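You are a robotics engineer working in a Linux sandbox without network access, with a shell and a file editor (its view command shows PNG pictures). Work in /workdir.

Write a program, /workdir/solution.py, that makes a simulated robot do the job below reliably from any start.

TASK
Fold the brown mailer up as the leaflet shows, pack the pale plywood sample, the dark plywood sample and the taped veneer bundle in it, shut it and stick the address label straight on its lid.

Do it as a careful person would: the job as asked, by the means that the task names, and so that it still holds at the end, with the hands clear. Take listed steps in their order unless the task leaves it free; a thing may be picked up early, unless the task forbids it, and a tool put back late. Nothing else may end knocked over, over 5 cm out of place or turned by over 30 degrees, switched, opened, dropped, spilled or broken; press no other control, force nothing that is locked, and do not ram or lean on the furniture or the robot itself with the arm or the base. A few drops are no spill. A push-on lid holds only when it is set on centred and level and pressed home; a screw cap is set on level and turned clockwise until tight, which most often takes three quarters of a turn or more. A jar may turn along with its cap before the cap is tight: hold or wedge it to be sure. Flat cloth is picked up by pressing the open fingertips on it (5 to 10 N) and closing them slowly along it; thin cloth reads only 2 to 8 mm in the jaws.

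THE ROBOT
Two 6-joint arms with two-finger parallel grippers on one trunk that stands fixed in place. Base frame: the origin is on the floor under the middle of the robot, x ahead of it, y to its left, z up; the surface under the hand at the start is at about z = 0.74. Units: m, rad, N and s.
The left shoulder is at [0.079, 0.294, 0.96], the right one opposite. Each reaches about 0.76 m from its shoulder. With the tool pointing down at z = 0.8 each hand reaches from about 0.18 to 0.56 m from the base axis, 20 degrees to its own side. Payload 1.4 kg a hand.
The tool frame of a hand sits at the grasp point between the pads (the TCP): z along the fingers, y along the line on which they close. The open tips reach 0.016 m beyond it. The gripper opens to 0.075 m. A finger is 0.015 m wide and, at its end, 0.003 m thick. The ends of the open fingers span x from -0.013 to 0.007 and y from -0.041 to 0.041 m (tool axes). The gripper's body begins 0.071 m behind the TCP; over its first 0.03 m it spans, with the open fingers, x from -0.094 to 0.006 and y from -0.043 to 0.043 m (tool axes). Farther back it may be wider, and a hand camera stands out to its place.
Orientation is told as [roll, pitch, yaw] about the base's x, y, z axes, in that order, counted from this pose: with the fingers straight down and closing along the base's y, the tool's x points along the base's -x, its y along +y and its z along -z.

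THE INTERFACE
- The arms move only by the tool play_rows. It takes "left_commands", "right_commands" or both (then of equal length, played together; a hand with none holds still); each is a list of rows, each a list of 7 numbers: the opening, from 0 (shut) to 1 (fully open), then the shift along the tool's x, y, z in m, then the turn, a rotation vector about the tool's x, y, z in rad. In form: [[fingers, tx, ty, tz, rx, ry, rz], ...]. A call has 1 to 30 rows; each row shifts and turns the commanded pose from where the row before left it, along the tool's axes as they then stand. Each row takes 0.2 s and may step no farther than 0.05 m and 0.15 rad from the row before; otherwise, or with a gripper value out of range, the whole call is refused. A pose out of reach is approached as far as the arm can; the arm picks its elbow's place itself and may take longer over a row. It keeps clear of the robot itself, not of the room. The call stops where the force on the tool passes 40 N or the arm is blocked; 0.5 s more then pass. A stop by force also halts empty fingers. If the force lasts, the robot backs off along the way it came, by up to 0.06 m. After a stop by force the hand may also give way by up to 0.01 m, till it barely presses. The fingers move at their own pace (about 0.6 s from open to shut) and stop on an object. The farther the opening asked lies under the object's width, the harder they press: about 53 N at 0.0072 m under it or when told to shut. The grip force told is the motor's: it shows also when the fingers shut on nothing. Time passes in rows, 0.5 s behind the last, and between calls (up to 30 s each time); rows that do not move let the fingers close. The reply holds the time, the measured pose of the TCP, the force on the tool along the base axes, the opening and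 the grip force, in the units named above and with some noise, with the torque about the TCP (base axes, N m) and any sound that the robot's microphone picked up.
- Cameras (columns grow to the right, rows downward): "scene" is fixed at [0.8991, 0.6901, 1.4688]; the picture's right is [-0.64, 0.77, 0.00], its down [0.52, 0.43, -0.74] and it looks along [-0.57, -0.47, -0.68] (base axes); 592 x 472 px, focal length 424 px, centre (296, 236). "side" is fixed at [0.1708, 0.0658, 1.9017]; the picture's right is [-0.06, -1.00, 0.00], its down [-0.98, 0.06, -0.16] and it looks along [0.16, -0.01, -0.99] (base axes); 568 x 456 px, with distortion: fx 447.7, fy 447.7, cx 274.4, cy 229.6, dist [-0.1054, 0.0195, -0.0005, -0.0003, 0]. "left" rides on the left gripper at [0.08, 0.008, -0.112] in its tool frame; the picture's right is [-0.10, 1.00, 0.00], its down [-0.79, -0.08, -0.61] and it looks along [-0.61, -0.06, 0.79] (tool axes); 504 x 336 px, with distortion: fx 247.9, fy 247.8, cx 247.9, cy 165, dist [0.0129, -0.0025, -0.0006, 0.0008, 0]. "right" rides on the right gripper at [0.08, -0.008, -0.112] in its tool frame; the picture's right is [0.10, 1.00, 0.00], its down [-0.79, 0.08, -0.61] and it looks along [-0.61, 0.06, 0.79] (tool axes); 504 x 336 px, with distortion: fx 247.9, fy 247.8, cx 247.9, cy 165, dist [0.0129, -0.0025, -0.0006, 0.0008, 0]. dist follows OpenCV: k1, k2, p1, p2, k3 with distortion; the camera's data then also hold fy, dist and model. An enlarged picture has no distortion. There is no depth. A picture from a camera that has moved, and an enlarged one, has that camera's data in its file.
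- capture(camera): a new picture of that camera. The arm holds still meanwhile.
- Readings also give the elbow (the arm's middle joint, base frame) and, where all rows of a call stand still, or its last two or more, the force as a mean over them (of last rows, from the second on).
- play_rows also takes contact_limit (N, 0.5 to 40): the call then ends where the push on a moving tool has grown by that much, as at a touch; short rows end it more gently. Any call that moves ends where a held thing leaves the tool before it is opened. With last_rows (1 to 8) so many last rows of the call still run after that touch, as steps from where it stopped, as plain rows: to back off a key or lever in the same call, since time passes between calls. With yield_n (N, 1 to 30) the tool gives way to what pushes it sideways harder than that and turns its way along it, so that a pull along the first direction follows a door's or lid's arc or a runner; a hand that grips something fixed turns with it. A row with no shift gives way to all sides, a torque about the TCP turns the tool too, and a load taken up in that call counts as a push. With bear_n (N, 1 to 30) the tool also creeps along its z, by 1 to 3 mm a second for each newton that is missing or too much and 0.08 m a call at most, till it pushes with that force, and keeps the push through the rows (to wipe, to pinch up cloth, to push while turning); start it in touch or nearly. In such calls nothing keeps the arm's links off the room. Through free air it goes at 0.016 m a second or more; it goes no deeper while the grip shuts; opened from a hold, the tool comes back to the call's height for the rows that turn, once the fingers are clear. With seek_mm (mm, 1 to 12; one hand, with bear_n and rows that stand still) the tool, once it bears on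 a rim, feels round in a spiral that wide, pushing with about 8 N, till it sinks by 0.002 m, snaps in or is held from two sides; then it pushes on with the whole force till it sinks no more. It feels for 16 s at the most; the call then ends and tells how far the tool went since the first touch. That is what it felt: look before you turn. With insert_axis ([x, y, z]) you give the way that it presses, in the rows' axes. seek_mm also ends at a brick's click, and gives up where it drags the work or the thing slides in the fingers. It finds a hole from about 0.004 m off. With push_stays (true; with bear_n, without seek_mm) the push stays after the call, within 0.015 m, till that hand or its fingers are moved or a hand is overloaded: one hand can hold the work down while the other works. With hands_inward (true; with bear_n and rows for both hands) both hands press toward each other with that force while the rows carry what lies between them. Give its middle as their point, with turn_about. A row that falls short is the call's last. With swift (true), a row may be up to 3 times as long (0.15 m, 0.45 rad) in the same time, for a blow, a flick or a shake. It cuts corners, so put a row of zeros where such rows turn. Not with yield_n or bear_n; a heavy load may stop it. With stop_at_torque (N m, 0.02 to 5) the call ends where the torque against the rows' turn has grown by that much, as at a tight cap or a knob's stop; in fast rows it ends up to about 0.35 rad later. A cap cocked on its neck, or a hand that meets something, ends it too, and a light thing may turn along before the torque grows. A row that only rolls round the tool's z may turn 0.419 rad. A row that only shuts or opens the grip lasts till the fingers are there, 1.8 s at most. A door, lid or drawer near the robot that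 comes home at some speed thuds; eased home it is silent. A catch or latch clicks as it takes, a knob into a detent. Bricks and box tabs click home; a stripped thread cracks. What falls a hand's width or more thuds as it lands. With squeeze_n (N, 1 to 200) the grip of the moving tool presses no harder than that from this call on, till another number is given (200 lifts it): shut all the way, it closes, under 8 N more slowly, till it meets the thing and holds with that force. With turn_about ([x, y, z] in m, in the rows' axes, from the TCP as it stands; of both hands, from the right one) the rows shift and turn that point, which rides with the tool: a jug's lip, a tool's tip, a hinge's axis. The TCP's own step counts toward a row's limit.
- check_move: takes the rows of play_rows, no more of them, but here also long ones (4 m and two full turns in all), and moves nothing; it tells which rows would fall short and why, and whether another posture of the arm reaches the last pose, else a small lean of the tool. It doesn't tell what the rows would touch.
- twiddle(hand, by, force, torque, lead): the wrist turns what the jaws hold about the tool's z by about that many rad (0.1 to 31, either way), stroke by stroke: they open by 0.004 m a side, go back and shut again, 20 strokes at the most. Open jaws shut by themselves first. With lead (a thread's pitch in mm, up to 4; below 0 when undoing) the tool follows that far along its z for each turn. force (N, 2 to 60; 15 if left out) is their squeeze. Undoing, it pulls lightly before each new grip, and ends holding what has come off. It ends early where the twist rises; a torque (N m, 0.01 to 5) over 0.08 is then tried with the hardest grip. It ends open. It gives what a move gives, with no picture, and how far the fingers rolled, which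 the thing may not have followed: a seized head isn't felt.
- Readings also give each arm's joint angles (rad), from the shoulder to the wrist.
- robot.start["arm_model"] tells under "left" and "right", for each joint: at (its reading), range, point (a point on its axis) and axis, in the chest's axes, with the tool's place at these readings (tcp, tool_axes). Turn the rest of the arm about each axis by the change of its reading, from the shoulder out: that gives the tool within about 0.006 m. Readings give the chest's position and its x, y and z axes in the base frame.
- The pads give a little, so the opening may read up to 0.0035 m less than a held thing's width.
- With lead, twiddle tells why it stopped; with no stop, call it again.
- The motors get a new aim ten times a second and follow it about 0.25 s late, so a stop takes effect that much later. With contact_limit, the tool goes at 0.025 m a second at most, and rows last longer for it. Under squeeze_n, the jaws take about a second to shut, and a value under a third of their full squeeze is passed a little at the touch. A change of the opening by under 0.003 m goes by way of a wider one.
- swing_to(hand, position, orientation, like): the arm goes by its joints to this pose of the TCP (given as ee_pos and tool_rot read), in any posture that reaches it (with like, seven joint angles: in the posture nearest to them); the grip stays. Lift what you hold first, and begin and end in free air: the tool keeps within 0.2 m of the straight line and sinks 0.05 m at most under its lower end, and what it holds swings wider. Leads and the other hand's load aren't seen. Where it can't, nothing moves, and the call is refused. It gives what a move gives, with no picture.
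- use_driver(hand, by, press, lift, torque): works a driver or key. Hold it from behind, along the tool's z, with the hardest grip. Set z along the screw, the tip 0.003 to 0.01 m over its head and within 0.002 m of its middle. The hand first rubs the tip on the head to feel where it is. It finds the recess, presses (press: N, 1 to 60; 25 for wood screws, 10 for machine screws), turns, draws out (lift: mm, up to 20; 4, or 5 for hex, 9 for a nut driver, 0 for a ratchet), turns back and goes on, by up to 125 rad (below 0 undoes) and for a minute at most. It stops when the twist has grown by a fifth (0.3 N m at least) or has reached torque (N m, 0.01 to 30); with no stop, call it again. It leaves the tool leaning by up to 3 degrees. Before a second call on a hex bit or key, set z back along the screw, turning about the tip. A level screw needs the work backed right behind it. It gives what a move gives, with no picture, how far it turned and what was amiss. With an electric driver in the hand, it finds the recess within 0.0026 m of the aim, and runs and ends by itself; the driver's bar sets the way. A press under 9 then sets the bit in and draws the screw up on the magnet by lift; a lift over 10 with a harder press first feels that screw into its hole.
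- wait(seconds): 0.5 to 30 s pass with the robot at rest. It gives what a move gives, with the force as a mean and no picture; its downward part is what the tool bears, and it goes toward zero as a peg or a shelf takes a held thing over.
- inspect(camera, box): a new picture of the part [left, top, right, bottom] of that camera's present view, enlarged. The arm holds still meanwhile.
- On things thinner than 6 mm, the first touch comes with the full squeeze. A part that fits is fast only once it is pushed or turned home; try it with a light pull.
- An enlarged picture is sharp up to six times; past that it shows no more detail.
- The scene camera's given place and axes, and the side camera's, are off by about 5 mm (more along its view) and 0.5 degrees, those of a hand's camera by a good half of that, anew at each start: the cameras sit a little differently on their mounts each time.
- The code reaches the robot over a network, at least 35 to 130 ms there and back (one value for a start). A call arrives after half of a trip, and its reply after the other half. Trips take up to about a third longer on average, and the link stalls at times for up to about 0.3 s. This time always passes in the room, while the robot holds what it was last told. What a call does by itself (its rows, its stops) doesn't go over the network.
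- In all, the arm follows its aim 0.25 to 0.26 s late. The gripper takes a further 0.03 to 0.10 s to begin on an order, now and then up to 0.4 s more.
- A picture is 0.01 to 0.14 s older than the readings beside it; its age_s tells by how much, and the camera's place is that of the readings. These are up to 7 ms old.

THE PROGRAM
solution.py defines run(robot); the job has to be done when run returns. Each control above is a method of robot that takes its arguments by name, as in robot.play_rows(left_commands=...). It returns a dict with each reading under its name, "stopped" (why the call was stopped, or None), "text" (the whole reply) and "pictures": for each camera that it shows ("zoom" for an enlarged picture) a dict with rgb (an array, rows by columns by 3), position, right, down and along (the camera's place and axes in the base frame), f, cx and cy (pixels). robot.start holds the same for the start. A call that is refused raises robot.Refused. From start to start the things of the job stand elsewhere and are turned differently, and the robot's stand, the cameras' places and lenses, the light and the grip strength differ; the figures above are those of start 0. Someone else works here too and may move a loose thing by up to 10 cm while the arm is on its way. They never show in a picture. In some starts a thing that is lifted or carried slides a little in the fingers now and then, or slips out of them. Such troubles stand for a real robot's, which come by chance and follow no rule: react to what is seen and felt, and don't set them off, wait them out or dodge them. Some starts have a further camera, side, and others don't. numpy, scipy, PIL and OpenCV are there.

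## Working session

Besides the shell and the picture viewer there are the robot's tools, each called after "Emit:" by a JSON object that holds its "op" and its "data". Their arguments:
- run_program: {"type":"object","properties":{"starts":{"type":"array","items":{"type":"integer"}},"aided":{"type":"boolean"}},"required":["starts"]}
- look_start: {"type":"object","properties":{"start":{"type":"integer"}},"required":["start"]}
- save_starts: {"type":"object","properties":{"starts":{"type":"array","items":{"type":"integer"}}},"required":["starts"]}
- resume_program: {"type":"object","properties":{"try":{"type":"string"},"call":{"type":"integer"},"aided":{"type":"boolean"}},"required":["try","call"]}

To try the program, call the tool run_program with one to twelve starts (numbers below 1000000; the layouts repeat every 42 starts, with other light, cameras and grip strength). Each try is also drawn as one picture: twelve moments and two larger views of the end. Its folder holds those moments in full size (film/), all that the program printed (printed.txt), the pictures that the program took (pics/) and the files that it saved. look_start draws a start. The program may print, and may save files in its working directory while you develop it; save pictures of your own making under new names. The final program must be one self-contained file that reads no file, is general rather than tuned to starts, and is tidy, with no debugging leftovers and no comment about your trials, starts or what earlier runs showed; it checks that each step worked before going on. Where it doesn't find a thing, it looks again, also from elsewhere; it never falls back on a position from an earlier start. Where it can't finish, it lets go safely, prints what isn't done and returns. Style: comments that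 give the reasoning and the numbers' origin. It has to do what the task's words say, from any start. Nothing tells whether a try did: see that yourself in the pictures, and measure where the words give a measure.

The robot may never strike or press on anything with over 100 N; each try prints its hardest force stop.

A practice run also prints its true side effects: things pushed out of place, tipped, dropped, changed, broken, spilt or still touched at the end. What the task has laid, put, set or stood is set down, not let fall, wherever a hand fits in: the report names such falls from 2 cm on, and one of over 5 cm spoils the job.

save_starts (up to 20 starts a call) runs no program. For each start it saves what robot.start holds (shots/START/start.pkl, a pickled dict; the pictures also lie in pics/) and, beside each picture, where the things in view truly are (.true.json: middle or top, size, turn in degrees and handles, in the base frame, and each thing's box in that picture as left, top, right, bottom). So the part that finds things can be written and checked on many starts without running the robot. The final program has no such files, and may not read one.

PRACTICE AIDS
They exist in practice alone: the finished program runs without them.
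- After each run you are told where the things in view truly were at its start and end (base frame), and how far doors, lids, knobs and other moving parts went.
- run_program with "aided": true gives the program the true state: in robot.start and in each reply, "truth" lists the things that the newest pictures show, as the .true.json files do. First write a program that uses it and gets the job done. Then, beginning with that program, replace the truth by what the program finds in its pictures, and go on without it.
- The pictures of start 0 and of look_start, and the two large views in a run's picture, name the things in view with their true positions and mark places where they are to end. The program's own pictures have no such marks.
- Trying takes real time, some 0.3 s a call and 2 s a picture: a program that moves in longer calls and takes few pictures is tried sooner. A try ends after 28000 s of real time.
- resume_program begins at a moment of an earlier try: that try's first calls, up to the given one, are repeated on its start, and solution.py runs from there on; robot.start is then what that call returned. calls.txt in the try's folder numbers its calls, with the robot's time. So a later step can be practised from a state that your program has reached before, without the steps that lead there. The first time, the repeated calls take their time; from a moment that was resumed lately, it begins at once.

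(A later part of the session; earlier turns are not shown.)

Emit:
{"op": "run_program", "data": {"starts": [33,75,117,159,201], "aided": true}}

```text
start 33: the program ran to its end; ended at 494 s after 185 calls; force stops 0; side effects: none; picture: runs/049_start33/film.png
truly, at the start (base frame, m): brown mailer middle [0.448, -0.004, 0.741], turned -111.0 degrees; pale plywood sample middle [0.435, 0.232, 0.749], turned 64.0 degrees; brown mailer inside top [0.452, -0.005, 0.743], turned -111.0 degrees; dark plywood sample middle [0.637, 0.325, 0.749], turned -10.0 degrees; taped veneer bundle middle [0.499, -0.497, 0.749], turned 51.0 degrees; address label middle [0.698, -0.405, 0.815], turned -107.0 degrees; brown mailer front wall middle [0.361, 0.029, 0.741], turned to 0.0 degrees (shut 90.0, open 0.0); brown mailer left front ear middle [0.407, 0.148, 0.741], turned to -0.0 degrees (shut 90.0, open 0.0); brown mailer left outer wall middle [0.495, 0.123, 0.741], turned to 0.0 degrees (shut 90.0, open 0.0); brown mailer right front ear middle [0.317, -0.09, 0.741], turned to -0.0 degrees (shut 90.0, open 0.0); brown mailer left wall top middle [0.508, 0.155, 0.741], turned to 0.0 degrees (shut 90.0, open 0.0); brown mailer left inner wall middle [0.52, 0.188, 0.741], turned to 0.0 degrees (shut 90.0, open 0.0); brown mailer right outer wall middle [0.4, -0.13, 0.741], turned to 0.0 degrees (shut 90.0, open 0.0); brown mailer back wall middle [0.535, -0.036, 0.741], turned to -0.0 degrees (shut 90.0, open 0.0); brown mailer left back ear middle [0.578, 0.083, 0.741], turned to 0.0 degrees (shut 90.0, open 0.0); brown mailer right wall top middle [0.388, -0.163, 0.741], turned to 0.0 degrees (shut 90.0, open 0.0)
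truly, at the end (base frame, m): brown mailer middle [0.447, -0.001, 0.742], turned -112.0 degrees; pale plywood sample middle [0.435, 0.232, 0.749], turned 64.0 degrees; brown mailer inside top [0.451, -0.002, 0.743], turned -112.0 degrees; dark plywood sample middle [0.637, 0.325, 0.749], turned -10.0 degrees; taped veneer bundle middle [0.499, -0.497, 0.749], turned 51.0 degrees; address label middle [0.698, -0.405, 0.815], turned -107.0 degrees; brown mailer right back ear middle [0.485, -0.153, 0.742], turned to 0.0 degrees (shut 90.0, open 0.0); brown mailer right outer wall middle [0.397, -0.126, 0.742], turned to 0.0 degrees (shut 90.0, open 0.0); brown mailer front wall middle [0.387, 0.023, 0.773], turned to 84.4 degrees (shut 90.0, open 0.0); brown mailer right wall top middle [0.385, -0.159, 0.742], turned to -0.0 degrees (shut 90.0, open 0.0); brown mailer back wall middle [0.534, -0.035, 0.742], turned to 0.0 degrees (shut 90.0, open 0.0); brown mailer right front ear middle [0.34, -0.095, 0.772], turned to -0.5 degrees (shut 90.0, open 0.0); brown mailer right inner wall middle [0.372, -0.191, 0.742], turned to -0.0 degrees (shut 90.0, open 0.0); brown mailer right lid wing middle [0.577, -0.176, 0.742], turned to 0.0 degrees (shut 90.0, open 0.0); brown mailer lid middle [0.619, -0.068, 0.742], turned to -0.0 degrees (shut 90.0, open 0.0); brown mailer left front ear middle [0.433, 0.142, 0.772], turned to -0.5 degrees (shut 90.0, open 0.0)
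truly, parts that move: brown mailer front wall turns from 90 (shut) to 0 (open) degrees: 0 at the start, 0 to 141.5 on the way, 84.4 at the end; brown mailer left front ear turns from 90 (shut) to 0 (open) degrees: -0 at the start, -13.8 to -0 on the way, -0.5 at the end; brown mailer left outer wall turns from 90 (shut) to 0 (open) degrees: 0 at the start, 0 to 0.1 on the way, 0 at the end; brown mailer right front ear turns from 90 (shut) to 0 (open) degrees: -0 at the start, -13.8 to -0 on the way, -0.5 at the end; brown mailer left wall top turns from 90 (shut) to 0 (open) degrees: 0 at the start, 0 to 0 on the way, -0 at the end; brown mailer left inner wall turns from 90 (shut) to 0 (open) degrees: 0 at the start, 0 to 0 on the way, -0 at the end; brown mailer right outer wall turns from 90 (shut) to 0 (open) degrees: 0 at the start, 0 to 0 on the way, 0 at the end; brown mailer back wall turns from 90 (shut) to 0 (open) degrees: -0 at the start, -0.2 to -0 on the way, 0 at the end

start 75: the program ran to its end; ended at 653 s after 414 calls; force stops 0; side effects: none; picture: runs/049_start75/film.png
truly, at the start (base frame, m): brown mailer middle [0.448, -0.004, 0.741], turned -111.0 degrees; pale plywood sample middle [0.435, 0.232, 0.749], turned 64.0 degrees; brown mailer inside top [0.452, -0.005, 0.743], turned -111.0 degrees; dark plywood sample middle [0.637, 0.325, 0.749], turned -10.0 degrees; taped veneer bundle middle [0.499, -0.497, 0.749], turned 51.0 degrees; address label middle [0.698, -0.405, 0.815], turned -107.0 degrees; brown mailer left front ear middle [0.407, 0.148, 0.741], turned to -0.0 degrees (shut 90.0, open 0.0); brown mailer front wall middle [0.361, 0.029, 0.741], turned to 0.0 degrees (shut 90.0, open 0.0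); brown mailer left outer wall middle [0.495, 0.123, 0.741], turned to 0.0 degrees (shut 90.0, open 0.0); brown mailer left wall top middle [0.508, 0.155, 0.741], turned to 0.0 degrees (shut 90.0, open 0.0); brown mailer left inner wall middle [0.52, 0.188, 0.741], turned to 0.0 degrees (shut 90.0, open 0.0); brown mailer right front ear middle [0.317, -0.09, 0.741], turned to -0.0 degrees (shut 90.0, open 0.0); brown mailer left back ear middle [0.578, 0.083, 0.741], turned to 0.0 degrees (shut 90.0, open 0.0); brown mailer right outer wall middle [0.4, -0.13, 0.741], turned to 0.0 degrees (shut 90.0, open 0.0); brown mailer back wall middle [0.535, -0.036, 0.741], turned to -0.0 degrees (shut 90.0, open 0.0); brown mailer right wall top middle [0.388, -0.163, 0.741], turned to 0.0 degrees (shut 90.0, open 0.0)
truly, at the end (base frame, m): brown mailer middle [0.426, -0.045, 0.741], turned -89.0 degrees; pale plywood sample middle [0.409, 0.436, 0.749], turned -180.0 degrees; brown mailer inside top [0.43, -0.045, 0.743], turned -89.0 degrees; dark plywood sample middle [0.637, 0.325, 0.749], turned -10.0 degrees; taped veneer bundle middle [0.499, -0.497, 0.749], turned 51.0 degrees; address label middle [0.698, -0.405, 0.815], turned -107.0 degrees; brown mailer right inner wall middle [0.428, -0.192, 0.824], turned to 47.7 degrees (shut 90.0, open 0.0); brown mailer right wall top middle [0.428, -0.193, 0.791], turned to -0.2 degrees (shut 90.0, open 0.0); brown mailer right lid wing middle [0.541, -0.159, 0.854], turned to 1.1 degrees (shut 90.0, open 0.0); brown mailer right front ear middle [0.386, -0.148, 0.777], turned to 84.8 degrees (shut 90.0, open 0.0); brown mailer right outer wall middle [0.427, -0.169, 0.765], turned to 47.5 degrees (shut 90.0, open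 0.0); brown mailer left inner wall middle [0.424, 0.088, 0.829], turned to 50.7 degrees (shut 90.0, open 0.0); brown mailer right back ear middle [0.477, -0.148, 0.78], turned to 81.2 degrees (shut 90.0, open 0.0); brown mailer left wall top middle [0.424, 0.096, 0.797], turned to 1.8 degrees (shut 90.0, open 0.0); brown mailer left lid wing middle [0.531, 0.07, 0.857], turned to 21.5 degrees (shut 90.0, open 0.0); brown mailer left outer wall middle [0.425, 0.076, 0.768], turned to 55.8 degrees (shut 90.0, open 0.0)
truly, parts that move: brown mailer left front ear turns from 90 (shut) to 0 (open) degrees: -0 at the start, -77.6 to 157.4 on the way, 82.9 at the end; brown mailer front wall turns from 90 (shut) to 0 (open) degrees: 0 at the start, 0 to 162.4 on the way, 78.2 at the end; brown mailer left outer wall turns from 90 (shut) to 0 (open) degrees: 0 at the start, -0.2 to 101.7 on the way, 55.8 at the end; brown mailer left wall top turns from 90 (shut) to 0 (open) degrees: 0 at the start, -1.7 to 13.9 on the way, 1.8 at the end; brown mailer left inner wall turns from 90 (shut) to 0 (open) degrees: 0 at the start, -0.1 to 93 on the way, 50.7 at the end; brown mailer right front ear turns from 90 (shut) to 0 (open) degrees: -0 at the start, -77.6 to 166.9 on the way, 84.8 at the end; brown mailer left back ear turns from 90 (shut) to 0 (open) degrees: 0 at the start, -0.8 to 144.4 on the way, 80.7 at the end; brown mailer right outer wall turns from 90 (shut) to 0 (open) degrees: 0 at the start, -0.2 to 95.7 on the way, 47.5 at the end

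start 117: the program ran to its end; ended at 238 s after 164 calls; force stops 0; side effects: none; picture: runs/049_start117/film.png
truly, at the start (base frame, m): brown mailer middle [0.448, -0.004, 0.741], turned -111.0 degrees; pale plywood sample middle [0.435, 0.232, 0.749], turned 64.0 degrees; brown mailer inside top [0.452, -0.005, 0.743], turned -111.0 degrees; dark plywood sample middle [0.637, 0.325, 0.749], turned -10.0 degrees; taped veneer bundle middle [0.499, -0.497, 0.749], turned 51.0 degrees; address label middle [0.698, -0.405, 0.815], turned -107.0 degrees; brown mailer right inner wall middle [0.376, -0.195, 0.741], turned to 0.0 degrees (shut 90.0, open 0.0); brown mailer front wall middle [0.361, 0.029, 0.741], turned to 0.0 degrees (shut 90.0, open 0.0); brown mailer right wall top middle [0.388, -0.163, 0.741], turned to 0.0 degrees (shut 90.0, open 0.0); brown mailer left front ear middle [0.407, 0.148, 0.741], turned to -0.0 degrees (shut 90.0, open 0.0); brown mailer right outer wall middle [0.4, -0.13, 0.741], turned to 0.0 degrees (shut 90.0, open 0.0); brown mailer right front ear middle [0.317, -0.09, 0.741], turned to -0.0 degrees (shut 90.0, open 0.0); brown mailer left outer wall middle [0.495, 0.123, 0.741], turned to 0.0 degrees (shut 90.0, open 0.0); brown mailer right back ear middle [0.489, -0.155, 0.741], turned to 0.0 degrees (shut 90.0, open 0.0); brown mailer left wall top middle [0.508, 0.155, 0.741], turned to 0.0 degrees (shut 90.0, open 0.0); brown mailer left inner wall middle [0.52, 0.188, 0.741], turned to 0.0 degrees (shut 90.0, open 0.0)
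truly, at the end (base frame, m): brown mailer middle [0.356, 0.052, 0.741], turned -122.0 degrees; pale plywood sample middle [0.41, 0.436, 0.749], turned -180.0 degrees; brown mailer inside top [0.359, 0.049, 0.743], turned -122.0 degrees; dark plywood sample middle [0.637, 0.325, 0.749], turned -10.0 degrees; taped veneer bundle middle [0.499, -0.497, 0.749], turned 51.0 degrees; address label middle [0.698, -0.405, 0.815], turned -107.0 degrees; brown mailer right lid wing middle [0.365, -0.091, 0.862], turned to 1.0 degrees (shut 90.0, open 0.0); brown mailer left lid wing middle [0.488, 0.104, 0.862], turned to 0.0 degrees (shut 90.0, open 0.0); brown mailer left front ear middle [0.346, 0.208, 0.742], turned to 0.1 degrees (shut 90.0, open 0.0); brown mailer left inner wall middle [0.464, 0.224, 0.742], turned to 0.0 degrees (shut 90.0, open 0.0); brown mailer left wall top middle [0.446, 0.195, 0.742], turned to 0.0 degrees (shut 90.0, open 0.0); brown mailer left outer wall middle [0.427, 0.166, 0.742], turned to 0.1 degrees (shut 90.0, open 0.0); brown mailer tuck flap middle [0.45, -0.008, 0.945], turned to -1.0 degrees (shut 90.0, open 0.0); brown mailer left back ear middle [0.484, 0.119, 0.771], turned to -19.8 degrees (shut 90.0, open 0.0); brown mailer right back ear middle [0.348, -0.093, 0.771], turned to -15.1 degrees (shut 90.0, open 0.0); brown mailer lid middle [0.426, 0.007, 0.861], turned to -14.9 degrees (shut 90.0, open 0.0)
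truly, parts that move: brown mailer right inner wall turns from 90 (shut) to 0 (open) degrees: 0 at the start, 0 to 0 on the way, -0 at the end; brown mailer front wall turns from 90 (shut) to 0 (open) degrees: 0 at the start, 0 to 0.4 on the way, 0.4 at the end; brown mailer right wall top turns from 90 (shut) to 0 (open) degrees: 0 at the start, 0 to 0.8 on the way, 0.5 at the end; brown mailer left front ear turns from 90 (shut) to 0 (open) degrees: -0 at the start, -0 to 0.1 on the way, 0.1 at the end; brown mailer right outer wall turns from 90 (shut) to 0 (open) degrees: 0 at the start, -0.1 to 3.9 on the way, 0.3 at the end; brown mailer right front ear turns from 90 (shut) to 0 (open) degrees: -0 at the start, -0 to 1.2 on the way, 0.7 at the end; brown mailer left outer wall turns from 90 (shut) to 0 (open) degrees: 0 at the start, 0 to 0.1 on the way, 0.1 at the end; brown mailer right back ear turns from 90 (shut) to 0 (open) degrees: 0 at the start, -38.2 to 3.6 on the way, -15.1 at the end

start 159: the program ran to its end; ended at 400 s after 286 calls; force stops 3, the hardest at 40 N; side effects: none; picture: runs/049_start159/film.png
truly, at the start (base frame, m): brown mailer middle [0.448, -0.004, 0.741], turned -111.0 degrees; pale plywood sample middle [0.435, 0.232, 0.749], turned 64.0 degrees; brown mailer inside top [0.452, -0.005, 0.743], turned -111.0 degrees; dark plywood sample middle [0.637, 0.325, 0.749], turned -10.0 degrees; taped veneer bundle middle [0.499, -0.497, 0.749], turned 51.0 degrees; address label middle [0.698, -0.405, 0.815], turned -107.0 degrees; brown mailer left front ear middle [0.407, 0.148, 0.741], turned to -0.0 degrees (shut 90.0, open 0.0); brown mailer left inner wall middle [0.52, 0.188, 0.741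], turned to 0.0 degrees (shut 90.0, open 0.0); brown mailer left wall top middle [0.508, 0.155, 0.741], turned to 0.0 degrees (shut 90.0, open 0.0); brown mailer right inner wall middle [0.376, -0.195, 0.741], turned to 0.0 degrees (shut 90.0, open 0.0); brown mailer left outer wall middle [0.495, 0.123, 0.741], turned to 0.0 degrees (shut 90.0, open 0.0)
truly, at the end (base frame, m): brown mailer middle [0.372, 0.041, 0.741], turned -132.0 degrees; pale plywood sample middle [0.408, 0.434, 0.749], turned -180.0 degrees; brown mailer inside top [0.375, 0.038, 0.743], turned -132.0 degrees; dark plywood sample middle [0.637, 0.325, 0.749], turned -10.0 degrees; taped veneer bundle middle [0.499, -0.497, 0.749], turned 51.0 degrees; address label middle [0.698, -0.405, 0.815], turned -107.0 degrees; brown mailer right lid wing middle [0.373, -0.115, 0.858], turned to 1.1 degrees (shut 90.0, open 0.0); brown mailer left front ear middle [0.394, 0.192, 0.762], turned to 0.8 degrees (shut 90.0, open 0.0); brown mailer tuck flap middle [0.473, -0.05, 0.939], turned to -0.1 degrees (shut 90.0, open 0.0); brown mailer left inner wall middle [0.507, 0.193, 0.742], turned to -0.0 degrees (shut 90.0, open 0.0); brown mailer right back ear middle [0.343, -0.104, 0.769], turned to -6.1 degrees (shut 90.0, open 0.0); brown mailer left wall top middle [0.484, 0.168, 0.742], turned to 0.0 degrees (shut 90.0, open 0.0); brown mailer front wall middle [0.308, 0.097, 0.762], turned to 41.3 degrees (shut 90.0, open 0.0); brown mailer left outer wall middle [0.461, 0.142, 0.742], turned to 0.0 degrees (shut 90.0, open 0.0); brown mailer left lid wing middle [0.526, 0.057, 0.858], turned to 0.9 degrees (shut 90.0, open 0.0); brown mailer lid middle [0.45, -0.029, 0.857], turned to -0.5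 degrees (shut 90.0, open 0.0)
truly, parts that move: brown mailer left front ear turns from 90 (shut) to 0 (open) degrees: -0 at the start, -0 to 2.9 on the way, 0.8 at the end; brown mailer left inner wall turns from 90 (shut) to 0 (open) degrees: 0 at the start, 0 to 0 on the way, -0 at the end; brown mailer left wall top turns from 90 (shut) to 0 (open) degrees: 0 at the start, 0 to 0 on the way, 0 at the end; brown mailer right inner wall turns from 90 (shut) to 0 (open) degrees: 0 at the start, -0.1 to 0 on the way, -0 at the end; brown mailer left outer wall turns from 90 (shut) to 0 (open) degrees: 0 at the start, 0 to 3.1 on the way, 0 at the end; brown mailer right wall top turns from 90 (shut) to 0 (open) degrees: 0 at the start, 0 to 0.9 on the way, 0.4 at the end; brown mailer right outer wall turns from 90 (shut) to 0 (open) degrees: 0 at the start, -0.5 to 18.4 on the way, 3.8 at the end; brown mailer right back ear turns from 90 (shut) to 0 (open) degrees: 0 at the start, -20.6 to 18.5 on the way, -6.1 at the end

start 201: the program ran to its end; ended at 294 s after 208 calls; force stops 0; side effects: none; picture: runs/049_start201/film.png
truly, at the start (base frame, m): brown mailer middle [0.448, -0.004, 0.741], turned -111.0 degrees; pale plywood sample middle [0.435, 0.232, 0.749], turned 64.0 degrees; brown mailer inside top [0.452, -0.005, 0.743], turned -111.0 degrees; dark plywood sample middle [0.637, 0.325, 0.749], turned -10.0 degrees; taped veneer bundle middle [0.499, -0.497, 0.749], turned 51.0 degrees; address label middle [0.698, -0.405, 0.815], turned -107.0 degrees; brown mailer right inner wall middle [0.376, -0.195, 0.741], turned to 0.0 degrees (shut 90.0, open 0.0); brown mailer front wall middle [0.361, 0.029, 0.741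], turned to 0.0 degrees (shut 90.0, open 0.0); brown mailer right wall top middle [0.388, -0.163, 0.741], turned to 0.0 degrees (shut 90.0, open 0.0); brown mailer left front ear middle [0.407, 0.148, 0.741], turned to -0.0 degrees (shut 90.0, open 0.0); brown mailer right outer wall middle [0.4, -0.13, 0.741], turned to 0.0 degrees (shut 90.0, open 0.0); brown mailer right front ear middle [0.317, -0.09, 0.741], turned to -0.0 degrees (shut 90.0, open 0.0); brown mailer right back ear middle [0.489, -0.155, 0.741], turned to 0.0 degrees (shut 90.0, open 0.0); brown mailer left outer wall middle [0.495, 0.123, 0.741], turned to 0.0 degrees (shut 90.0, open 0.0); brown mailer left wall top middle [0.508, 0.155, 0.741], turned to 0.0 degrees (shut 90.0, open 0.0); brown mailer left inner wall middle [0.52, 0.188, 0.741], turned to 0.0 degrees (shut 90.0, open 0.0)
truly, at the end (base frame, m): brown mailer middle [0.354, 0.043, 0.741], turned -128.0 degrees; pale plywood sample middle [0.411, 0.437, 0.749], turned -179.0 degrees; brown mailer inside top [0.357, 0.041, 0.743], turned -128.0 degrees; dark plywood sample middle [0.637, 0.325, 0.749], turned -10.0 degrees; taped veneer bundle middle [0.499, -0.497, 0.749], turned 51.0 degrees; address label middle [0.698, -0.405, 0.815], turned -107.0 degrees; brown mailer right lid wing middle [0.344, -0.095, 0.865], turned to 1.1 degrees (shut 90.0, open 0.0); brown mailer left front ear middle [0.359, 0.2, 0.742], turned to 0.9 degrees (shut 90.0, open 0.0); brown mailer left lid wing middle [0.485, 0.088, 0.864], turned to 0.7 degrees (shut 90.0, open 0.0); brown mailer left inner wall middle [0.479, 0.205, 0.742], turned to -0.0 degrees (shut 90.0, open 0.0); brown mailer left wall top middle [0.458, 0.178, 0.742],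 turned to 0.0 degrees (shut 90.0, open 0.0); brown mailer tuck flap middle [0.423, -0.01, 0.951], turned to -0.5 degrees (shut 90.0, open 0.0); brown mailer left outer wall middle [0.436, 0.15, 0.742], turned to 0.0 degrees (shut 90.0, open 0.0); brown mailer right back ear middle [0.33, -0.099, 0.771], turned to -4.9 degrees (shut 90.0, open 0.0); brown mailer left back ear middle [0.485, 0.103, 0.771], turned to -5.0 degrees (shut 90.0, open 0.0); brown mailer front wall middle [0.28, 0.1, 0.742], turned to 0.4 degrees (shut 90.0, open 0.0)
truly, parts that move: brown mailer right inner wall turns from 90 (shut) to 0 (open) degrees: 0 at the start, 0 to 0.1 on the way, -0 at the end; brown mailer front wall turns from 90 (shut) to 0 (open) degrees: 0 at the start, 0 to 0.4 on the way, 0.4 at the end; brown mailer right wall top turns from 90 (shut) to 0 (open) degrees: 0 at the start, 0 to 0.9 on the way, 0.4 at the end; brown mailer left front ear turns from 90 (shut) to 0 (open) degrees: -0 at the start, -0 to 3.2 on the way, 0.9 at the end; brown mailer right outer wall turns from 90 (shut) to 0 (open) degrees: 0 at the start, -0.9 to 9.4 on the way, 0.1 at the end; brown mailer right front ear turns from 90 (shut) to 0 (open) degrees: -0 at the start, -0 to 0.1 on the way, 0.1 at the end; brown mailer right back ear turns from 90 (shut) to 0 (open) degrees: 0 at the start, -16.5 to 12.3 on the way, -4.9 at the end; brown mailer left outer wall turns from 90 (shut) to 0 (open) degrees: 0 at the start, 0 to 3.4 on the way, 0 at the end
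```

```bash
cd /workdir/runs; grep -E "^(LAW|top|anchor)" 049_start33/log.txt | cut -c1-140;  grep -E "^fw" 049_start33/log.txt | grep -oE "fw=[0-9]+" | tr '\n' ' '; for s in 75 117 159 201; do echo; echo == $s; grep -E "^(EAR|ear|ANG|FAIL|plan|pinch|anchor|retry)" 049_start$s/log.txt | cut -c1-150; done
```

```text
anchor [ 0.2  0.3  1.5 -1.   0.2  0.4] [ 0.2  0.3  0.4 -0.2  0.3  0.3]
top 77.9 L[42 -62 54] d[-3 0 -2] F[0 -4 0] R[64 22 10] d[-2 0 5] F[2 -1 20] o56 
LAW 90 0 45.9 45.9
top 114.8 L[48 -62 77] d[3 21 23] F[0 1 -1] R[67 21 9] d[1 -1 5] F[2 -1 18] o56 
LAW 90 0 35.6 35.6
top 151.5 L[43 -39 85] d[-2 22 21] F[-1 -1 0] R[65 21 9] d[-1 -1 4] F[1 1 19] o56 
LAW 90 60 35.3 35.3
top 247.6 L[45 -58 62] d[0 3 0] F[0 -5 1] R[67 21 9] d[1 -1 4] F[3 -2 20] o56 
LAW 90 0 49.8 49.8
top 288.9 L[41 -24 39] d[-4 -3 1] F[-2 -7 8] R[65 43 9] d[-1 -1 5] F[1 -2 20] o56 
LAW 138 0 72.6 72.6
top 328.3 L[38 -24 40] d[-7 -3 2] F[-3 -8 9] R[65 43 10] d[-1 -1 5] F[2 -3 20] o56 
LAW 138 0 76.2 76.2
top 371.4 L[-50 -27 37] d[-5 -2 -4] F[-2 -10 9] R[-2 20 10] d[-2 -2 5] F[2 -2 19] o56 
LAW 138 60 84.4 84.4
top 474.6 L[41 -51 63] d[-4 2 4] F[0 -3 1] R[65 21 9] d[-1 -1 4] F[3 -2 19] o56 
LAW 100 0 84.4 84.4
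fw=56 fw=66 fw=75 fw=89 fw=94 fw=47 fw=86 fw=46 fw=78 fw=97 fw=82 fw=102 fw=119 fw=135 fw=141 fw=100 fw=115 fw=133 fw=140 fw=104 fw=125 fw=140 fw=106 
== 75
anchor [-0.1  0.7  0.4 -0.2  0.2  0.1] [ 0.   0.6  0.4 -0.2  0.2  0.1]
ear bw 1.2 right (1, 1, 1, 26) 60 hold [-44.  -22.    4.5] [ 0.  0. -1.] 56
EAR 0 22 15.4
EAR 1 15 20.1
EAR 2 20 22.3
EAR 3 22 20.4
EAR 4 32 30.7
plan bw 16.6 right 80 hold [ 66.  -44.    4.5] [ 0.4  0.6 -0.7] 0
ANG {'bw': 80}
pinch fw 4.8 right top 36 beta 26 [-50.  -57.    4.9] [ 0.9  0.  -0.4]
pinch fw 3.6 right top 42 beta 26 [-50.  -57.    4.9] [ 0.9  0.  -0.4]
plan fw 15.7 left -45 hold [22.  22.   4.5] [-0.6  0.  -0.8] 0
ANG {'lfe': -42, 'fw': 96, 'rfe': -42, 'bw': 73}
ANG {'lfe': -42, 'fw': 96, 'rfe': -42, 'bw': 73}
pinch riw 0.6 right top 48 beta 26 [168.6   0.    4.9] [ 0.  -0.9 -0.4]
pinch liw 0.6 left top 48 beta 26 [-168.6    0.     4.9] [ 0.  -0.9 -0.4]
plan rbe 9.2 right 151 hold [-66.   22.    4.5] [ 0.5  0.1 -0.9] 56
ANG {'lfe': -42, 'fw': 96, 'liw': 15, 'rfe': -42, 'bw': 64, 'riw': 16, 'rbe': 79}
plan rfe 7.1 right 150 hold [-66.  -22.    4.5] [ 0.  0. -1.] 56
ANG {'lfe': -42, 'fw': 87, 'liw': 15, 'rfe': 85, 'bw': 64, 'riw': 16, 'rbe': 79}
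plan lbe 9.5 left -150 hold [44.  22.   4.5] [-0.5  0.1 -0.9] 56
ANG {'lfe': -38, 'fw': 81, 'liw': 16, 'rfe': 85, 'lbe': 51, 'bw': 71, 'riw': 17, 'rbe': 82, 'llw': 22}
plan lfe 8.6 left -151 hold [44.   0.   4.5] [-0.5 -0.1 -0.9] 56
ANG {'lfe': 80, 'fw': 78, 'liw': 16, 'rfe': 85, 'lbe': 51, 'bw': 71, 'riw': 17, 'rbe': 82, 'llw': 22}
ANG {'lfe': 80, 'fw': 78, 'liw': 16, 'rfe': 85, 'lbe': 51, 'bw': 71, 'riw': 17, 'rbe': 82, 'llw': 22}
plan roll r 10.7 right [88.  0. 85.] [ 0.   0.5 -0.9] [ 0.  -0.9 -0.5] hold [-44.    0.    4.5] [ 0.5  0.  -0.9] 56
ANG {'lfe': 80, 'fw': 78, 'liw': 16, 'rfe': 85, 'lbe': 51, 'row': 62, 'bw': 73, 'riw': 48, 'rbe': 81, 'llw': 22}
ANG {'lfe': 80, 'fw': 79, 'liw': 16, 'rfe': 85, 'lbe': 51, 'row': 48, 'bw': 72, 'riw': 48, 'rbe': 81, 'llw': 22}
plan roll l 12.1 left [-88. -12.  85.] [ 0.   0.5 -0.9] [ 0.  -0.9 -0.5] hold [ 44.  -44.    4.5] [-0.2  0.  -1. ] 0
ANG {'lfe': 83, 'fw': 78, 'low': 56, 'liw': 51, 'rfe': 85, 'lbe': 81, 'row': 48, 'bw': 65, 'riw': 48, 'rbe': 81, 'llw': 22}

== 117
anchor [ 0.1  0.6  0.6 -0.6  0.3 -0. ] [ 0.1  0.6  0.4 -0.2  0.3  0.1]
ear bw 1.2 right (1, 1, 1, 26) 60 hold [-44.  -22.    4.5] [ 0.  0. -1.] 56
EAR 0 0 0.0
EAR 1 22 15.4
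EAR 2 15 20.2
EAR 3 20 19.3
EAR 4 32 24.4
EAR 5 24 25.2
EAR 6 25 27.3
plan bw 16.8 right 80 hold [ 66.  -44.    4.5] [ 0.4  0.6 -0.7] 0
ANG {'rbe': -15, 'lbe': -20, 'bw': 87, 'l': -15}
FAIL no ear
ANG {'rbe': -15, 'lbe': -20, 'bw': 87, 'l': -15}

== 159
anchor [-0.3 -0.2  0.5 -0.5  0.2 -0.4] [-0.3 -0.2  0.2 -0.1  0.2 -0.4]
ear bw 1.2 right (1, 1, 1, 26) 60 hold [-44.  -22.    4.5] [ 0.  0. -1.] 56
EAR 0 22 13.5
EAR 1 29 18.3
EAR 2 31 19.1
EAR 3 32 18.4
EAR 4 18 18.2
EAR 5 18 22.8
EAR 6 23 11.6
EAR 7 28 23.0
EAR 8 23 19.8
EAR 9 32 29.4
plan bw 16.0 right 80 hold [ 66.  -44.    4.5] [ 0.4  0.6 -0.7] 0
ANG {'row': 4, 'rbe': -6, 'lbe': -7, 'bw': 82}
pinch fw 4.8 right top 36 beta 26 [-50.  -57.    4.9] [ 0.9  0.  -0.4]
pinch fw 4.7 right top 42 beta 26 [-50.  -57.    4.9] [ 0.9  0.  -0.4]
plan fw 16.0 left -45 hold [22.  22.   4.5] [-0.6  0.  -0.8] 0
ANG {'row': 4, 'rbe': -6, 'lbe': -7, 'fw': 41, 'bw': 70}
FAIL no carry
ANG {'row': 4, 'rbe': -6, 'lbe': -7, 'fw': 41, 'bw': 70}

== 201
anchor [ 0.3  0.8  0.5 -0.6  0.1  0.3] [ 0.3  0.7  0.4 -0.4  0.2  0.1]
ear bw 1.2 right (1, 1, 1, 26) 60 hold [-44.  -22.    4.5] [ 0.  0. -1.] 56
EAR 0 22 12.5
EAR 1 28 18.9
EAR 2 31 17.8
EAR 3 18 5.3
EAR 4 5 5.2
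EAR 5 5 4.7
EAR 6 24 16.8
EAR 7 17 18.8
EAR 8 31 28.3
plan bw 16.5 right 80 hold [ 66.  -44.    4.5] [ 0.4  0.6 -0.7] 0
ANG {'rbe': -5, 'lbe': -5, 'bw': 83}
FAIL no ear
ANG {'rbe': -5, 'lbe': -5, 'bw': 83}
```

```bash
cd /workdir/runs; awk '/^plan roll r/,/^ANG/' 049_start75/log.txt | cut -c1-150;  awk '/^plan roll l/,/^ANG/' 049_start75/log.txt | cut -c1-150 | tail -16; awk '/^plan rfe/,/^ANG/' 049_start75/log.txt | cut -c1-150; ls 049_start75/pics | tail -22 | tr '\n' ' '
```

```text
plan roll r 10.7 right [88.  0. 85.] [ 0.   0.5 -0.9] [ 0.  -0.9 -0.5] hold [-44.    0.    4.5] [ 0.5  0.  -0.9] 56
hold 557.8 L[-45 -1 7] d[-1 -1 3] F[-1 -2 21] o56 box[0 0 1]0/0 
under 560.6 R[224 -3 5] d[-1 -3 -2] F[1 0 2] 
roll0 562.1 R[210 -3 46] d[-4 -2 2] F[0 0 -2] riw=29 row=11 rwt=5
roll1 564.0 R[184 -3 83] d[-4 -3 2] F[1 0 -2] riw=36 row=29 rwt=8
roll2 566.1 R[129 -3 112] d[-6 -3 3] F[1 -1 -2] row=60
roll3 567.9 R[84 -3 113] d[-5 -3 4] F[1 0 1] rbe=87 rfe=88 row=82
roll4 569.2 R[59 -3 95] d[-4 -4 -2] F[1 -3 2] rbe=94 rfe=96 riw=51 row=92 rwt=14
roll5 570.7 R[42 -4 104] d[-18 -3 10] F[-3 0 6] o62 rbe=82 rfe=85 riw=93 row=71
roll6 572.4 R[25 -4 95] d[-30 -5 23] F[0 -3 7] o61 rbe=108 rfe=88 row=84 rwt=10
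roll7 574.2 R[18 -2 78] d[-38 -2 28] F[0 -3 8] o52 bw=78 rbe=129 rfe=110 row=94
roll8 575.5 R[27 2 68] d[-42 2 35] F[0 -6 11] o36 rbe=134 rfe=124
roll9 576.4 R[40 5 65] d[-50 6 41] F[-3 -6 16] o20 bw=80 row=96
shut 578.2 L[-45 -1 7] d[-1 -1 3] F[-1 -2 21] o56 R[46 8 62] d[-44 9 38] F[-1 -4 12] rfe=120
up 581.4 R[86 2 88] d[-2 2 4] F[1 0 -1] o24 bw=73 rbe=81 rfe=85 riw=75 row=62 rwt=5
done 583.1 L[-66 -4 41] d[-2 -2 -3] F[1 0 0] o56 R[87 2 88] d[-1 2 4] F[1 0 0] o24 
ANG {'lfe': 80, 'fw': 78, 'liw': 16, 'rfe': 85, 'lbe': 51, 'row': 62, 'bw': 73, 'riw': 48, 'rbe': 81, 'llw': 22}
hold 623.2 R[44 -46 6] d[0 -2 1] F[1 0 19] box[0 0 1]0/0 
under 625.9 L[-226 -15 4] d[-1 -3 -3] F[-1 1 0] liw=17
roll0 627.5 L[-213 -14 43] d[2 -2 1] F[-1 1 0] liw=28 low=9 lwt=5
roll1 629.3 L[-189 -14 81] d[1 -2 0] F[-1 1 -2] liw=35 low=27 lwt=8
roll2 631.4 L[-132 -12 109] d[3 1 1] F[-1 1 -1] lbe=72 liw=38 low=58
roll3 633.2 L[-87 -13 111] d[3 -1 2] F[-1 -1 1] lbe=85 lfe=87 low=81
roll4 634.8 L[-61 -13 95] d[3 -1 -2] F[-2 0 2] lbe=92 lfe=90 liw=53 low=90 lwt=14
roll5 636.1 L[-39 -14 107] d[22 -1 13] F[2 -1 5] o61 lbe=79 lfe=84 liw=91 low=70
roll6 637.9 L[-32 -12 99] d[22 -1 26] F[-2 -5 11] o61 lbe=85 liw=93 low=74 lwt=10
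roll7 639.1 L[-15 -14 80] d[41 -2 31] F[0 -6 11] o52 lbe=124 lfe=109 liw=90 low=94
roll8 640.3 L[-22 -11 69] d[48 1 36] F[0 -8 13] o38 bw=69 lbe=134 lfe=142 low=98
roll9 641.2 L[-33 -8 63] d[56 5 39] F[4 -6 16] o17 bw=72 fw=75 lbe=143 lfe=150 liw=88 low=102
shut 643.0 L[-39 -6 60] d[51 7 36] F[2 -6 13] R[43 -47 6] d[-1 -3 1] F[1 0 19] lfe=147
up 646.2 L[-86 -6 88] d[2 6 3] F[0 1 0] o24 fw=78 lbe=81 lfe=84 liw=83 low=71 lwt=7
done 648.0 L[-86 -6 88] d[2 6 3] F[0 1 -1] o24 R[51 -45 50] d[-1 0 3] F[0 0 0] 
ANG {'lfe': 83, 'fw': 78, 'low': 56, 'liw': 51, 'rfe': 85, 'lbe': 81, 'row': 48, 'bw': 65, 'riw': 48, 'rbe': 81, 'llw': 22}
plan rfe 7.1 right 150 hold [-66.  -22.    4.5] [ 0.  0. -1.] 56
hold 424.5 L[-65 -21 5] d[1 1 1] F[-2 -2 18] o56 
in 426.1 R[121 -114 30] d[-1 -5 -3] F[0 -2 2] 
in 427.1 R[131 -100 29] d[0 -2 -2] F[0 -2 0] 
rfe-47r51x0 428.3 R[144 -82 29] d[-1 -1 -1] F[0 -2 1] rfe=-26
rfe-21r50x0 429.4 R[149 -62 27] d[-1 -2 -1] F[0 -2 1] rfe=2
rfe2r49x0 430.6 R[147 -49 21] d[1 -8 -5] F[-1 -2 1] rfe=20
rfe18r48x0 431.6 R[139 -34 21] d[-2 -7 -3] F[1 -2 1] box[0 1 1]0/0 fw=93 rfe=42
rfe38r47x0 432.7 R[123 -21 22] d[-3 -4 -1] F[1 -2 1] rfe=70
rfe64r44x0 433.9 R[98 -10 27] d[-7 1 4] F[1 0 0] rfe=101
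rfe97r48x0 435.3 R[69 -24 25] d[-6 -9 2] F[1 -2 1] fw=91 rfe=136
rfe138r46x-1 436.6 R[54 -44 26] d[-5 -11 1] F[1 1 -1] fw=87 rfe=167
top 436.6 L[-65 -21 5] d[1 1 1] F[-2 -1 18] o56 R[54 -44 26] d[-5 -11 1] F[1 1 -1] 
out 439.1 R[142 -8 66] d[0 -1 -1] F[-1 0 -1] rfe=85
ANG {'lfe': -42, 'fw': 87, 'liw': 15, 'rfe': 85, 'bw': 64, 'riw': 16, 'rbe': 79}
416_left.json 416_left.png 422_zoom.json 422_zoom.png 423_zoom.json 423_zoom.png 432_zoom.json 432_zoom.png 433_zoom.json 433_zoom.png 448_right.json 448_right.png 450_right.json 450_right.png 452_right.json 452_right.png 456_right.json 456_right.png 462_zoom.json 462_zoom.png 463_zoom.json 463_zoom.png 
```

```bash
cd /workdir/runs; awk '/^plan bw/,/^ANG/' 049_start117/log.txt | cut -c1-140; awk '/^plan fw/,/^ANG/' 049_start75/log.txt | cut -c1-140 | tail -16;  awk '/^plan fw/,/^ANG/' 049_start159/log.txt | cut -c1-140; awk '/^ear bw/,/^EAR 2/' 049_start201/log.txt | cut -c1-120
```

```text
plan bw 16.8 right 80 hold [ 66.  -44.    4.5] [ 0.4  0.6 -0.7] 0
hold 188.6 L[71 -42 6] d[5 2 1] F[0 -2 11] box[0 0 1]0/0 
in 189.7 R[164 147 30] d[-1 0 1] F[1 -2 1] 
in 190.9 R[124 142 16] d[-1 0 0] F[0 0 1] 
in 192.0 R[100 126 31] d[2 3 -2] F[1 -4 2] box[-2 -3 1]2/0 bw=32 rlw=3
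in 193.4 R[83 89 59] d[3 -3 12] F[2 4 4] box[-6 -12 1]7/0 bw=69 rlw=1
bw70r64x0 194.7 R[82 59 63] d[2 -15 2] F[2 6 -1] box[-7 -17 1]9/0 bw=98
bw98r62x-2 196.1 R[86 28 46] d[6 -16 -12] F[0 3 2] bw=134
bw132r55x-2 197.6 R[86 24 43] d[6 5 8] F[4 5 10] bw=138 l=-7 rbe=-6
bw137r56x-1 198.4 R[86 23 42] d[6 5 7] F[4 6 12] l=-9 rbe=-9
bw138r56x0 199.2 R[86 22 41] d[6 4 7] F[4 5 13] bw=140 rbe=-11
bw139r56x1 200.0 R[86 21 40] d[6 3 6] F[5 5 13] l=-11
bw140r56x1 200.7 R[86 21 41] d[6 3 6] F[4 5 14] rbe=-13
bw140r56x2 201.5 R[86 21 40] d[6 3 5] F[4 4 14] 
bw141r56x2 202.3 R[86 21 40] d[6 3 5] F[6 4 16] 
bw141r56x3 203.1 R[86 21 41] d[6 3 6] F[4 6 14] l=-13
bw140r56x4 203.8 R[86 21 41] d[6 2 6] F[4 4 15] bw=142
bw141r57x4 204.6 R[86 21 41] d[6 3 6] F[4 6 17] rbe=-16
bw140r57x5 205.4 R[86 21 40] d[6 2 6] F[4 5 16] 
bw141r56x5 206.2 R[86 21 40] d[6 2 6] F[5 6 17] 
bw141r56x6 207.0 R[87 20 40] d[7 2 5] F[3 6 17] 
bw142r57x6 207.7 R[86 20 40] d[6 2 5] F[4 5 17] 
bw141r56x7 208.5 R[87 20 39] d[7 2 5] F[4 6 17] 
bw142r56x7 209.3 R[87 20 39] d[7 2 4] F[5 6 16] 
alone 228.6 L[-301 -178 296] d[2 0 -2] F[1 -2 -1] R[81 11 34] d[1 -7 -1] F[0 3 14] box[-15 -13 2]3/0 bw=151 rbe=-38
bw153r59x7 229.7 R[83 18 24] d[3 8 -1] F[-1 3 10] box[-13 -32 8]4/4 bw=145 rbe=-22 row=4
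bw158r49x7 230.7 R[90 1 6] d[11 -11 -15] F[3 2 10] box[-11 -71 1]-12/0 bw=103 rbe=-15 row=0
top 230.7 L[-302 -179 296] d[2 0 -2] F[0 0 0] R[90 1 6] d[11 -11 -15] F[3 2 10] bw=97
out 234.8 R[191 95 75] d[1 1 -1] F[0 3 -1] box[-13 -69 1]-11/0 bw=87
ANG {'rbe': -15, 'lbe': -20, 'bw': 87, 'l': -15}
fw154r63x-1 279.7 L[-44 -5 30] d[1 0 7] F[-1 -9 24] fw=150 lfe=-28 rfe=-28
fw155r63x0 280.4 L[-44 -5 29] d[1 0 8] F[-1 -7 23] lfe=-33 rfe=-33
fw156r63x2 281.2 L[-44 -4 28] d[1 1 9] F[-1 -6 22] fw=152 lfe=-39 rfe=-39
fw157r63x3 281.9 L[-44 -4 27] d[1 0 7] F[-1 -6 21] lfe=-46 rfe=-46
fw158r63x4 282.7 L[-43 -3 25] d[2 1 7] F[-1 -4 19] fw=156 lfe=-54 rfe=-54
fw160r63x5 283.5 L[-43 -2 22] d[2 1 6] F[0 -2 16] fw=160 lfe=-66 rfe=-66
fw163r63x6 284.2 L[-43 0 21] d[2 2 8] F[-1 -3 19] lfe=-74 rfe=-74
fw165r64x7 285.0 L[-44 0 21] d[1 2 9] F[-1 -5 21] fw=162 lfe=-76 rfe=-76
fw165r65x9 285.8 L[-44 0 21] d[1 1 9] F[-1 -4 20] 
fw165r65x10 286.5 L[-44 0 21] d[1 1 9] F[-2 -5 19] 
fw165r65x12 287.4 L[-44 0 21] d[1 1 9] F[-1 -5 20] 
fw165r65x13 288.2 L[-44 0 21] d[1 1 9] F[-1 -4 20] 
fw165r65x14 289.0 L[-44 0 21] d[1 1 9] F[-1 -4 20] 
top 289.0 L[-44 0 21] d[1 1 9] F[-1 -4 20] R[311 257 298] d[2 -1 -1] F[1 -1 -2] 
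out 292.4 L[-43 -106 101] d[1 -1 2] F[-1 1 -2] box[-1 19 1]-4/0 bw=73 fw=96 lfe=-42 rfe=-42
ANG {'lfe': -42, 'fw': 96, 'rfe': -42, 'bw': 73}
plan fw 16.0 left -45 hold [22.  22.   4.5] [-0.6  0.  -0.8] 0
hold 367.4 R[20 23 8] d[-2 1 3] F[4 1 20] box[-4 -1 1]0/0 bw=70
in 368.8 L[-43 -143 6] d[2 -5 -2] F[0 0 1] 
in 371.2 L[-48 -122 5] d[-3 -3 -2] F[-1 -3 2] box[-3 0 1]0/0 
in 375.5 L[-43 -106 30] d[1 6 8] F[-1 0 -1] fw=42
fw42r53x0 376.8 L[-43 -88 54] d[3 10 11] F[-1 -2 -6] box[-3 0 2]0/0 fw=67 rfe=-3
fw70r58x-2 378.4 L[-44 -45 80] d[1 26 24] F[-1 -1 -1] box[-3 0 1]0/0 fw=42 rfe=-1
fw105r81x-2 380.1 L[-43 -8 83] d[2 18 12] F[1 -1 1] 
fw125r97x-2 381.7 L[-40 8 57] d[5 1 -8] F[1 -2 1] box[-4 -1 1]0/0 
fw143r89x-2 382.9 L[-35 -5 32] d[11 -15 -18] F[-1 -1 1] 
alone 388.7 L[-34 -6 32] d[11 -16 -19] F[-1 0 1] R[309 258 300] d[1 -1 0] F[0 1 1] box[-3 0 1]0/0 
   !! stopped in row 5 (left hand): the force on the tool passed its limit at 40 N (the readings are from after the stop); the commanded pos
fw159r63x-2 390.5 L[-28 -25 7] d[0 0 0] F[-1 0 0] box[-3 6 1]0/0 
   q [-11.  12.  74.  87.  92.   1.]
fw159r63x-2 392.2 L[-30 -24 6] d[16 -21 -11] F[1 -9 25] 
top 392.2 L[-30 -24 6] d[16 -21 -11] F[1 -9 25] R[309 258 299] d[0 0 0] F[0 0 0] 
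out 395.1 L[-42 -108 99] d[2 -3 -1] F[-1 1 -1] box[-5 2 1]0/0 
ANG {'row': 4, 'rbe': -6, 'lbe': -7, 'fw': 41, 'bw': 70}
ear bw 1.2 right (1, 1, 1, 26) 60 hold [-44.  -22.    4.5] [ 0.  0. -1.] 56
hold 53.4 L[-44 -21 6] d[0 1 1] F[-1 -2 18] o56 box[0 0 1]0/0 
shut 62.3 R[127 61 7] d[1 3 2] F[1 0 11] o56 
tilt 63.7 R[127 63 6] d[1 5 2] F[-1 2 12] o56 bw=4 rbe=7
clamp 65.2 R[127 66 6] d[3 2 0] F[0 -1 4] o54 
tilt 66.8 R[127 65 6] d[-1 0 2] F[-2 3 5] o54 bw=16 rbe=4
tilt 68.5 R[127 65 6] d[1 1 1] F[-1 4 3] o54 bw=30
tilt 70.2 R[126 63 6] d[0 0 1] F[1 -1 10] o54 box[0 0 2]0/0 bw=45
tilt 71.8 R[125 63 6] d[-1 0 1] F[1 0 9] o54 bw=58
off 75.5 R[137 48 13] d[0 -5 -13] F[-4 3 -9] o65 box[5 -7 5]-4/2 bw=12 lfe=2 low=2
EAR 0 22 12.5
shut 86.0 R[131 60 6] d[5 3 2] F[7 -4 16] o55 box[4 1 1]-1/0 bw=0
tilt 87.5 R[132 63 6] d[5 5 1] F[5 1 18] o55 bw=6
clamp 88.9 R[131 63 5] d[6 -1 0] F[6 -2 10] o54 
tilt 90.5 R[131 63 6] d[4 -2 1] F[4 1 11] o54 bw=18
tilt 92.2 R[131 63 7] d[5 -1 2] F[4 -1 8] o54 box[4 1 2]-1/0 bw=33 rbe=2
tilt 93.8 R[130 61 6] d[4 -2 1] F[5 -1 12] o54 bw=48
tilt 95.5 R[130 60 6] d[4 -2 1] F[4 0 10] o54 bw=62
off 99.1 R[136 51 12] d[-1 -1 -14] F[-2 3 -9] o63 box[6 -4 5]-3/2 bw=19
EAR 1 28 18.9
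shut 109.6 R[131 56 6] d[6 -2 1] F[10 -3 12] o55 box[4 -3 1]-2/0 bw=1
tilt 111.0 R[131 57 7] d[4 -1 2] F[6 2 13] o54 bw=6
clamp 112.5 R[131 59 6] d[6 -5 1] F[10 -4 6] o54 
tilt 114.1 R[130 59 7] d[3 -6 3] F[7 1 10] o54 bw=19
tilt 115.8 R[131 58 7] d[5 -6 2] F[8 -2 8] o54 box[4 -3 2]-2/0 bw=32
tilt 117.4 R[130 57 7] d[4 -6 2] F[8 -3 14] o54 bw=47
tilt 119.1 R[130 56 7] d[4 -6 2] F[9 -5 13] o54 box[4 -2 2]-2/0 bw=61 rbe=-0
off 122.5 R[132 50 20] d[-5 -1 -5] F[1 5 -10] o62 box[4 -5 7]-3/3 bw=18 rbe=3
EAR 2 31 17.8
```

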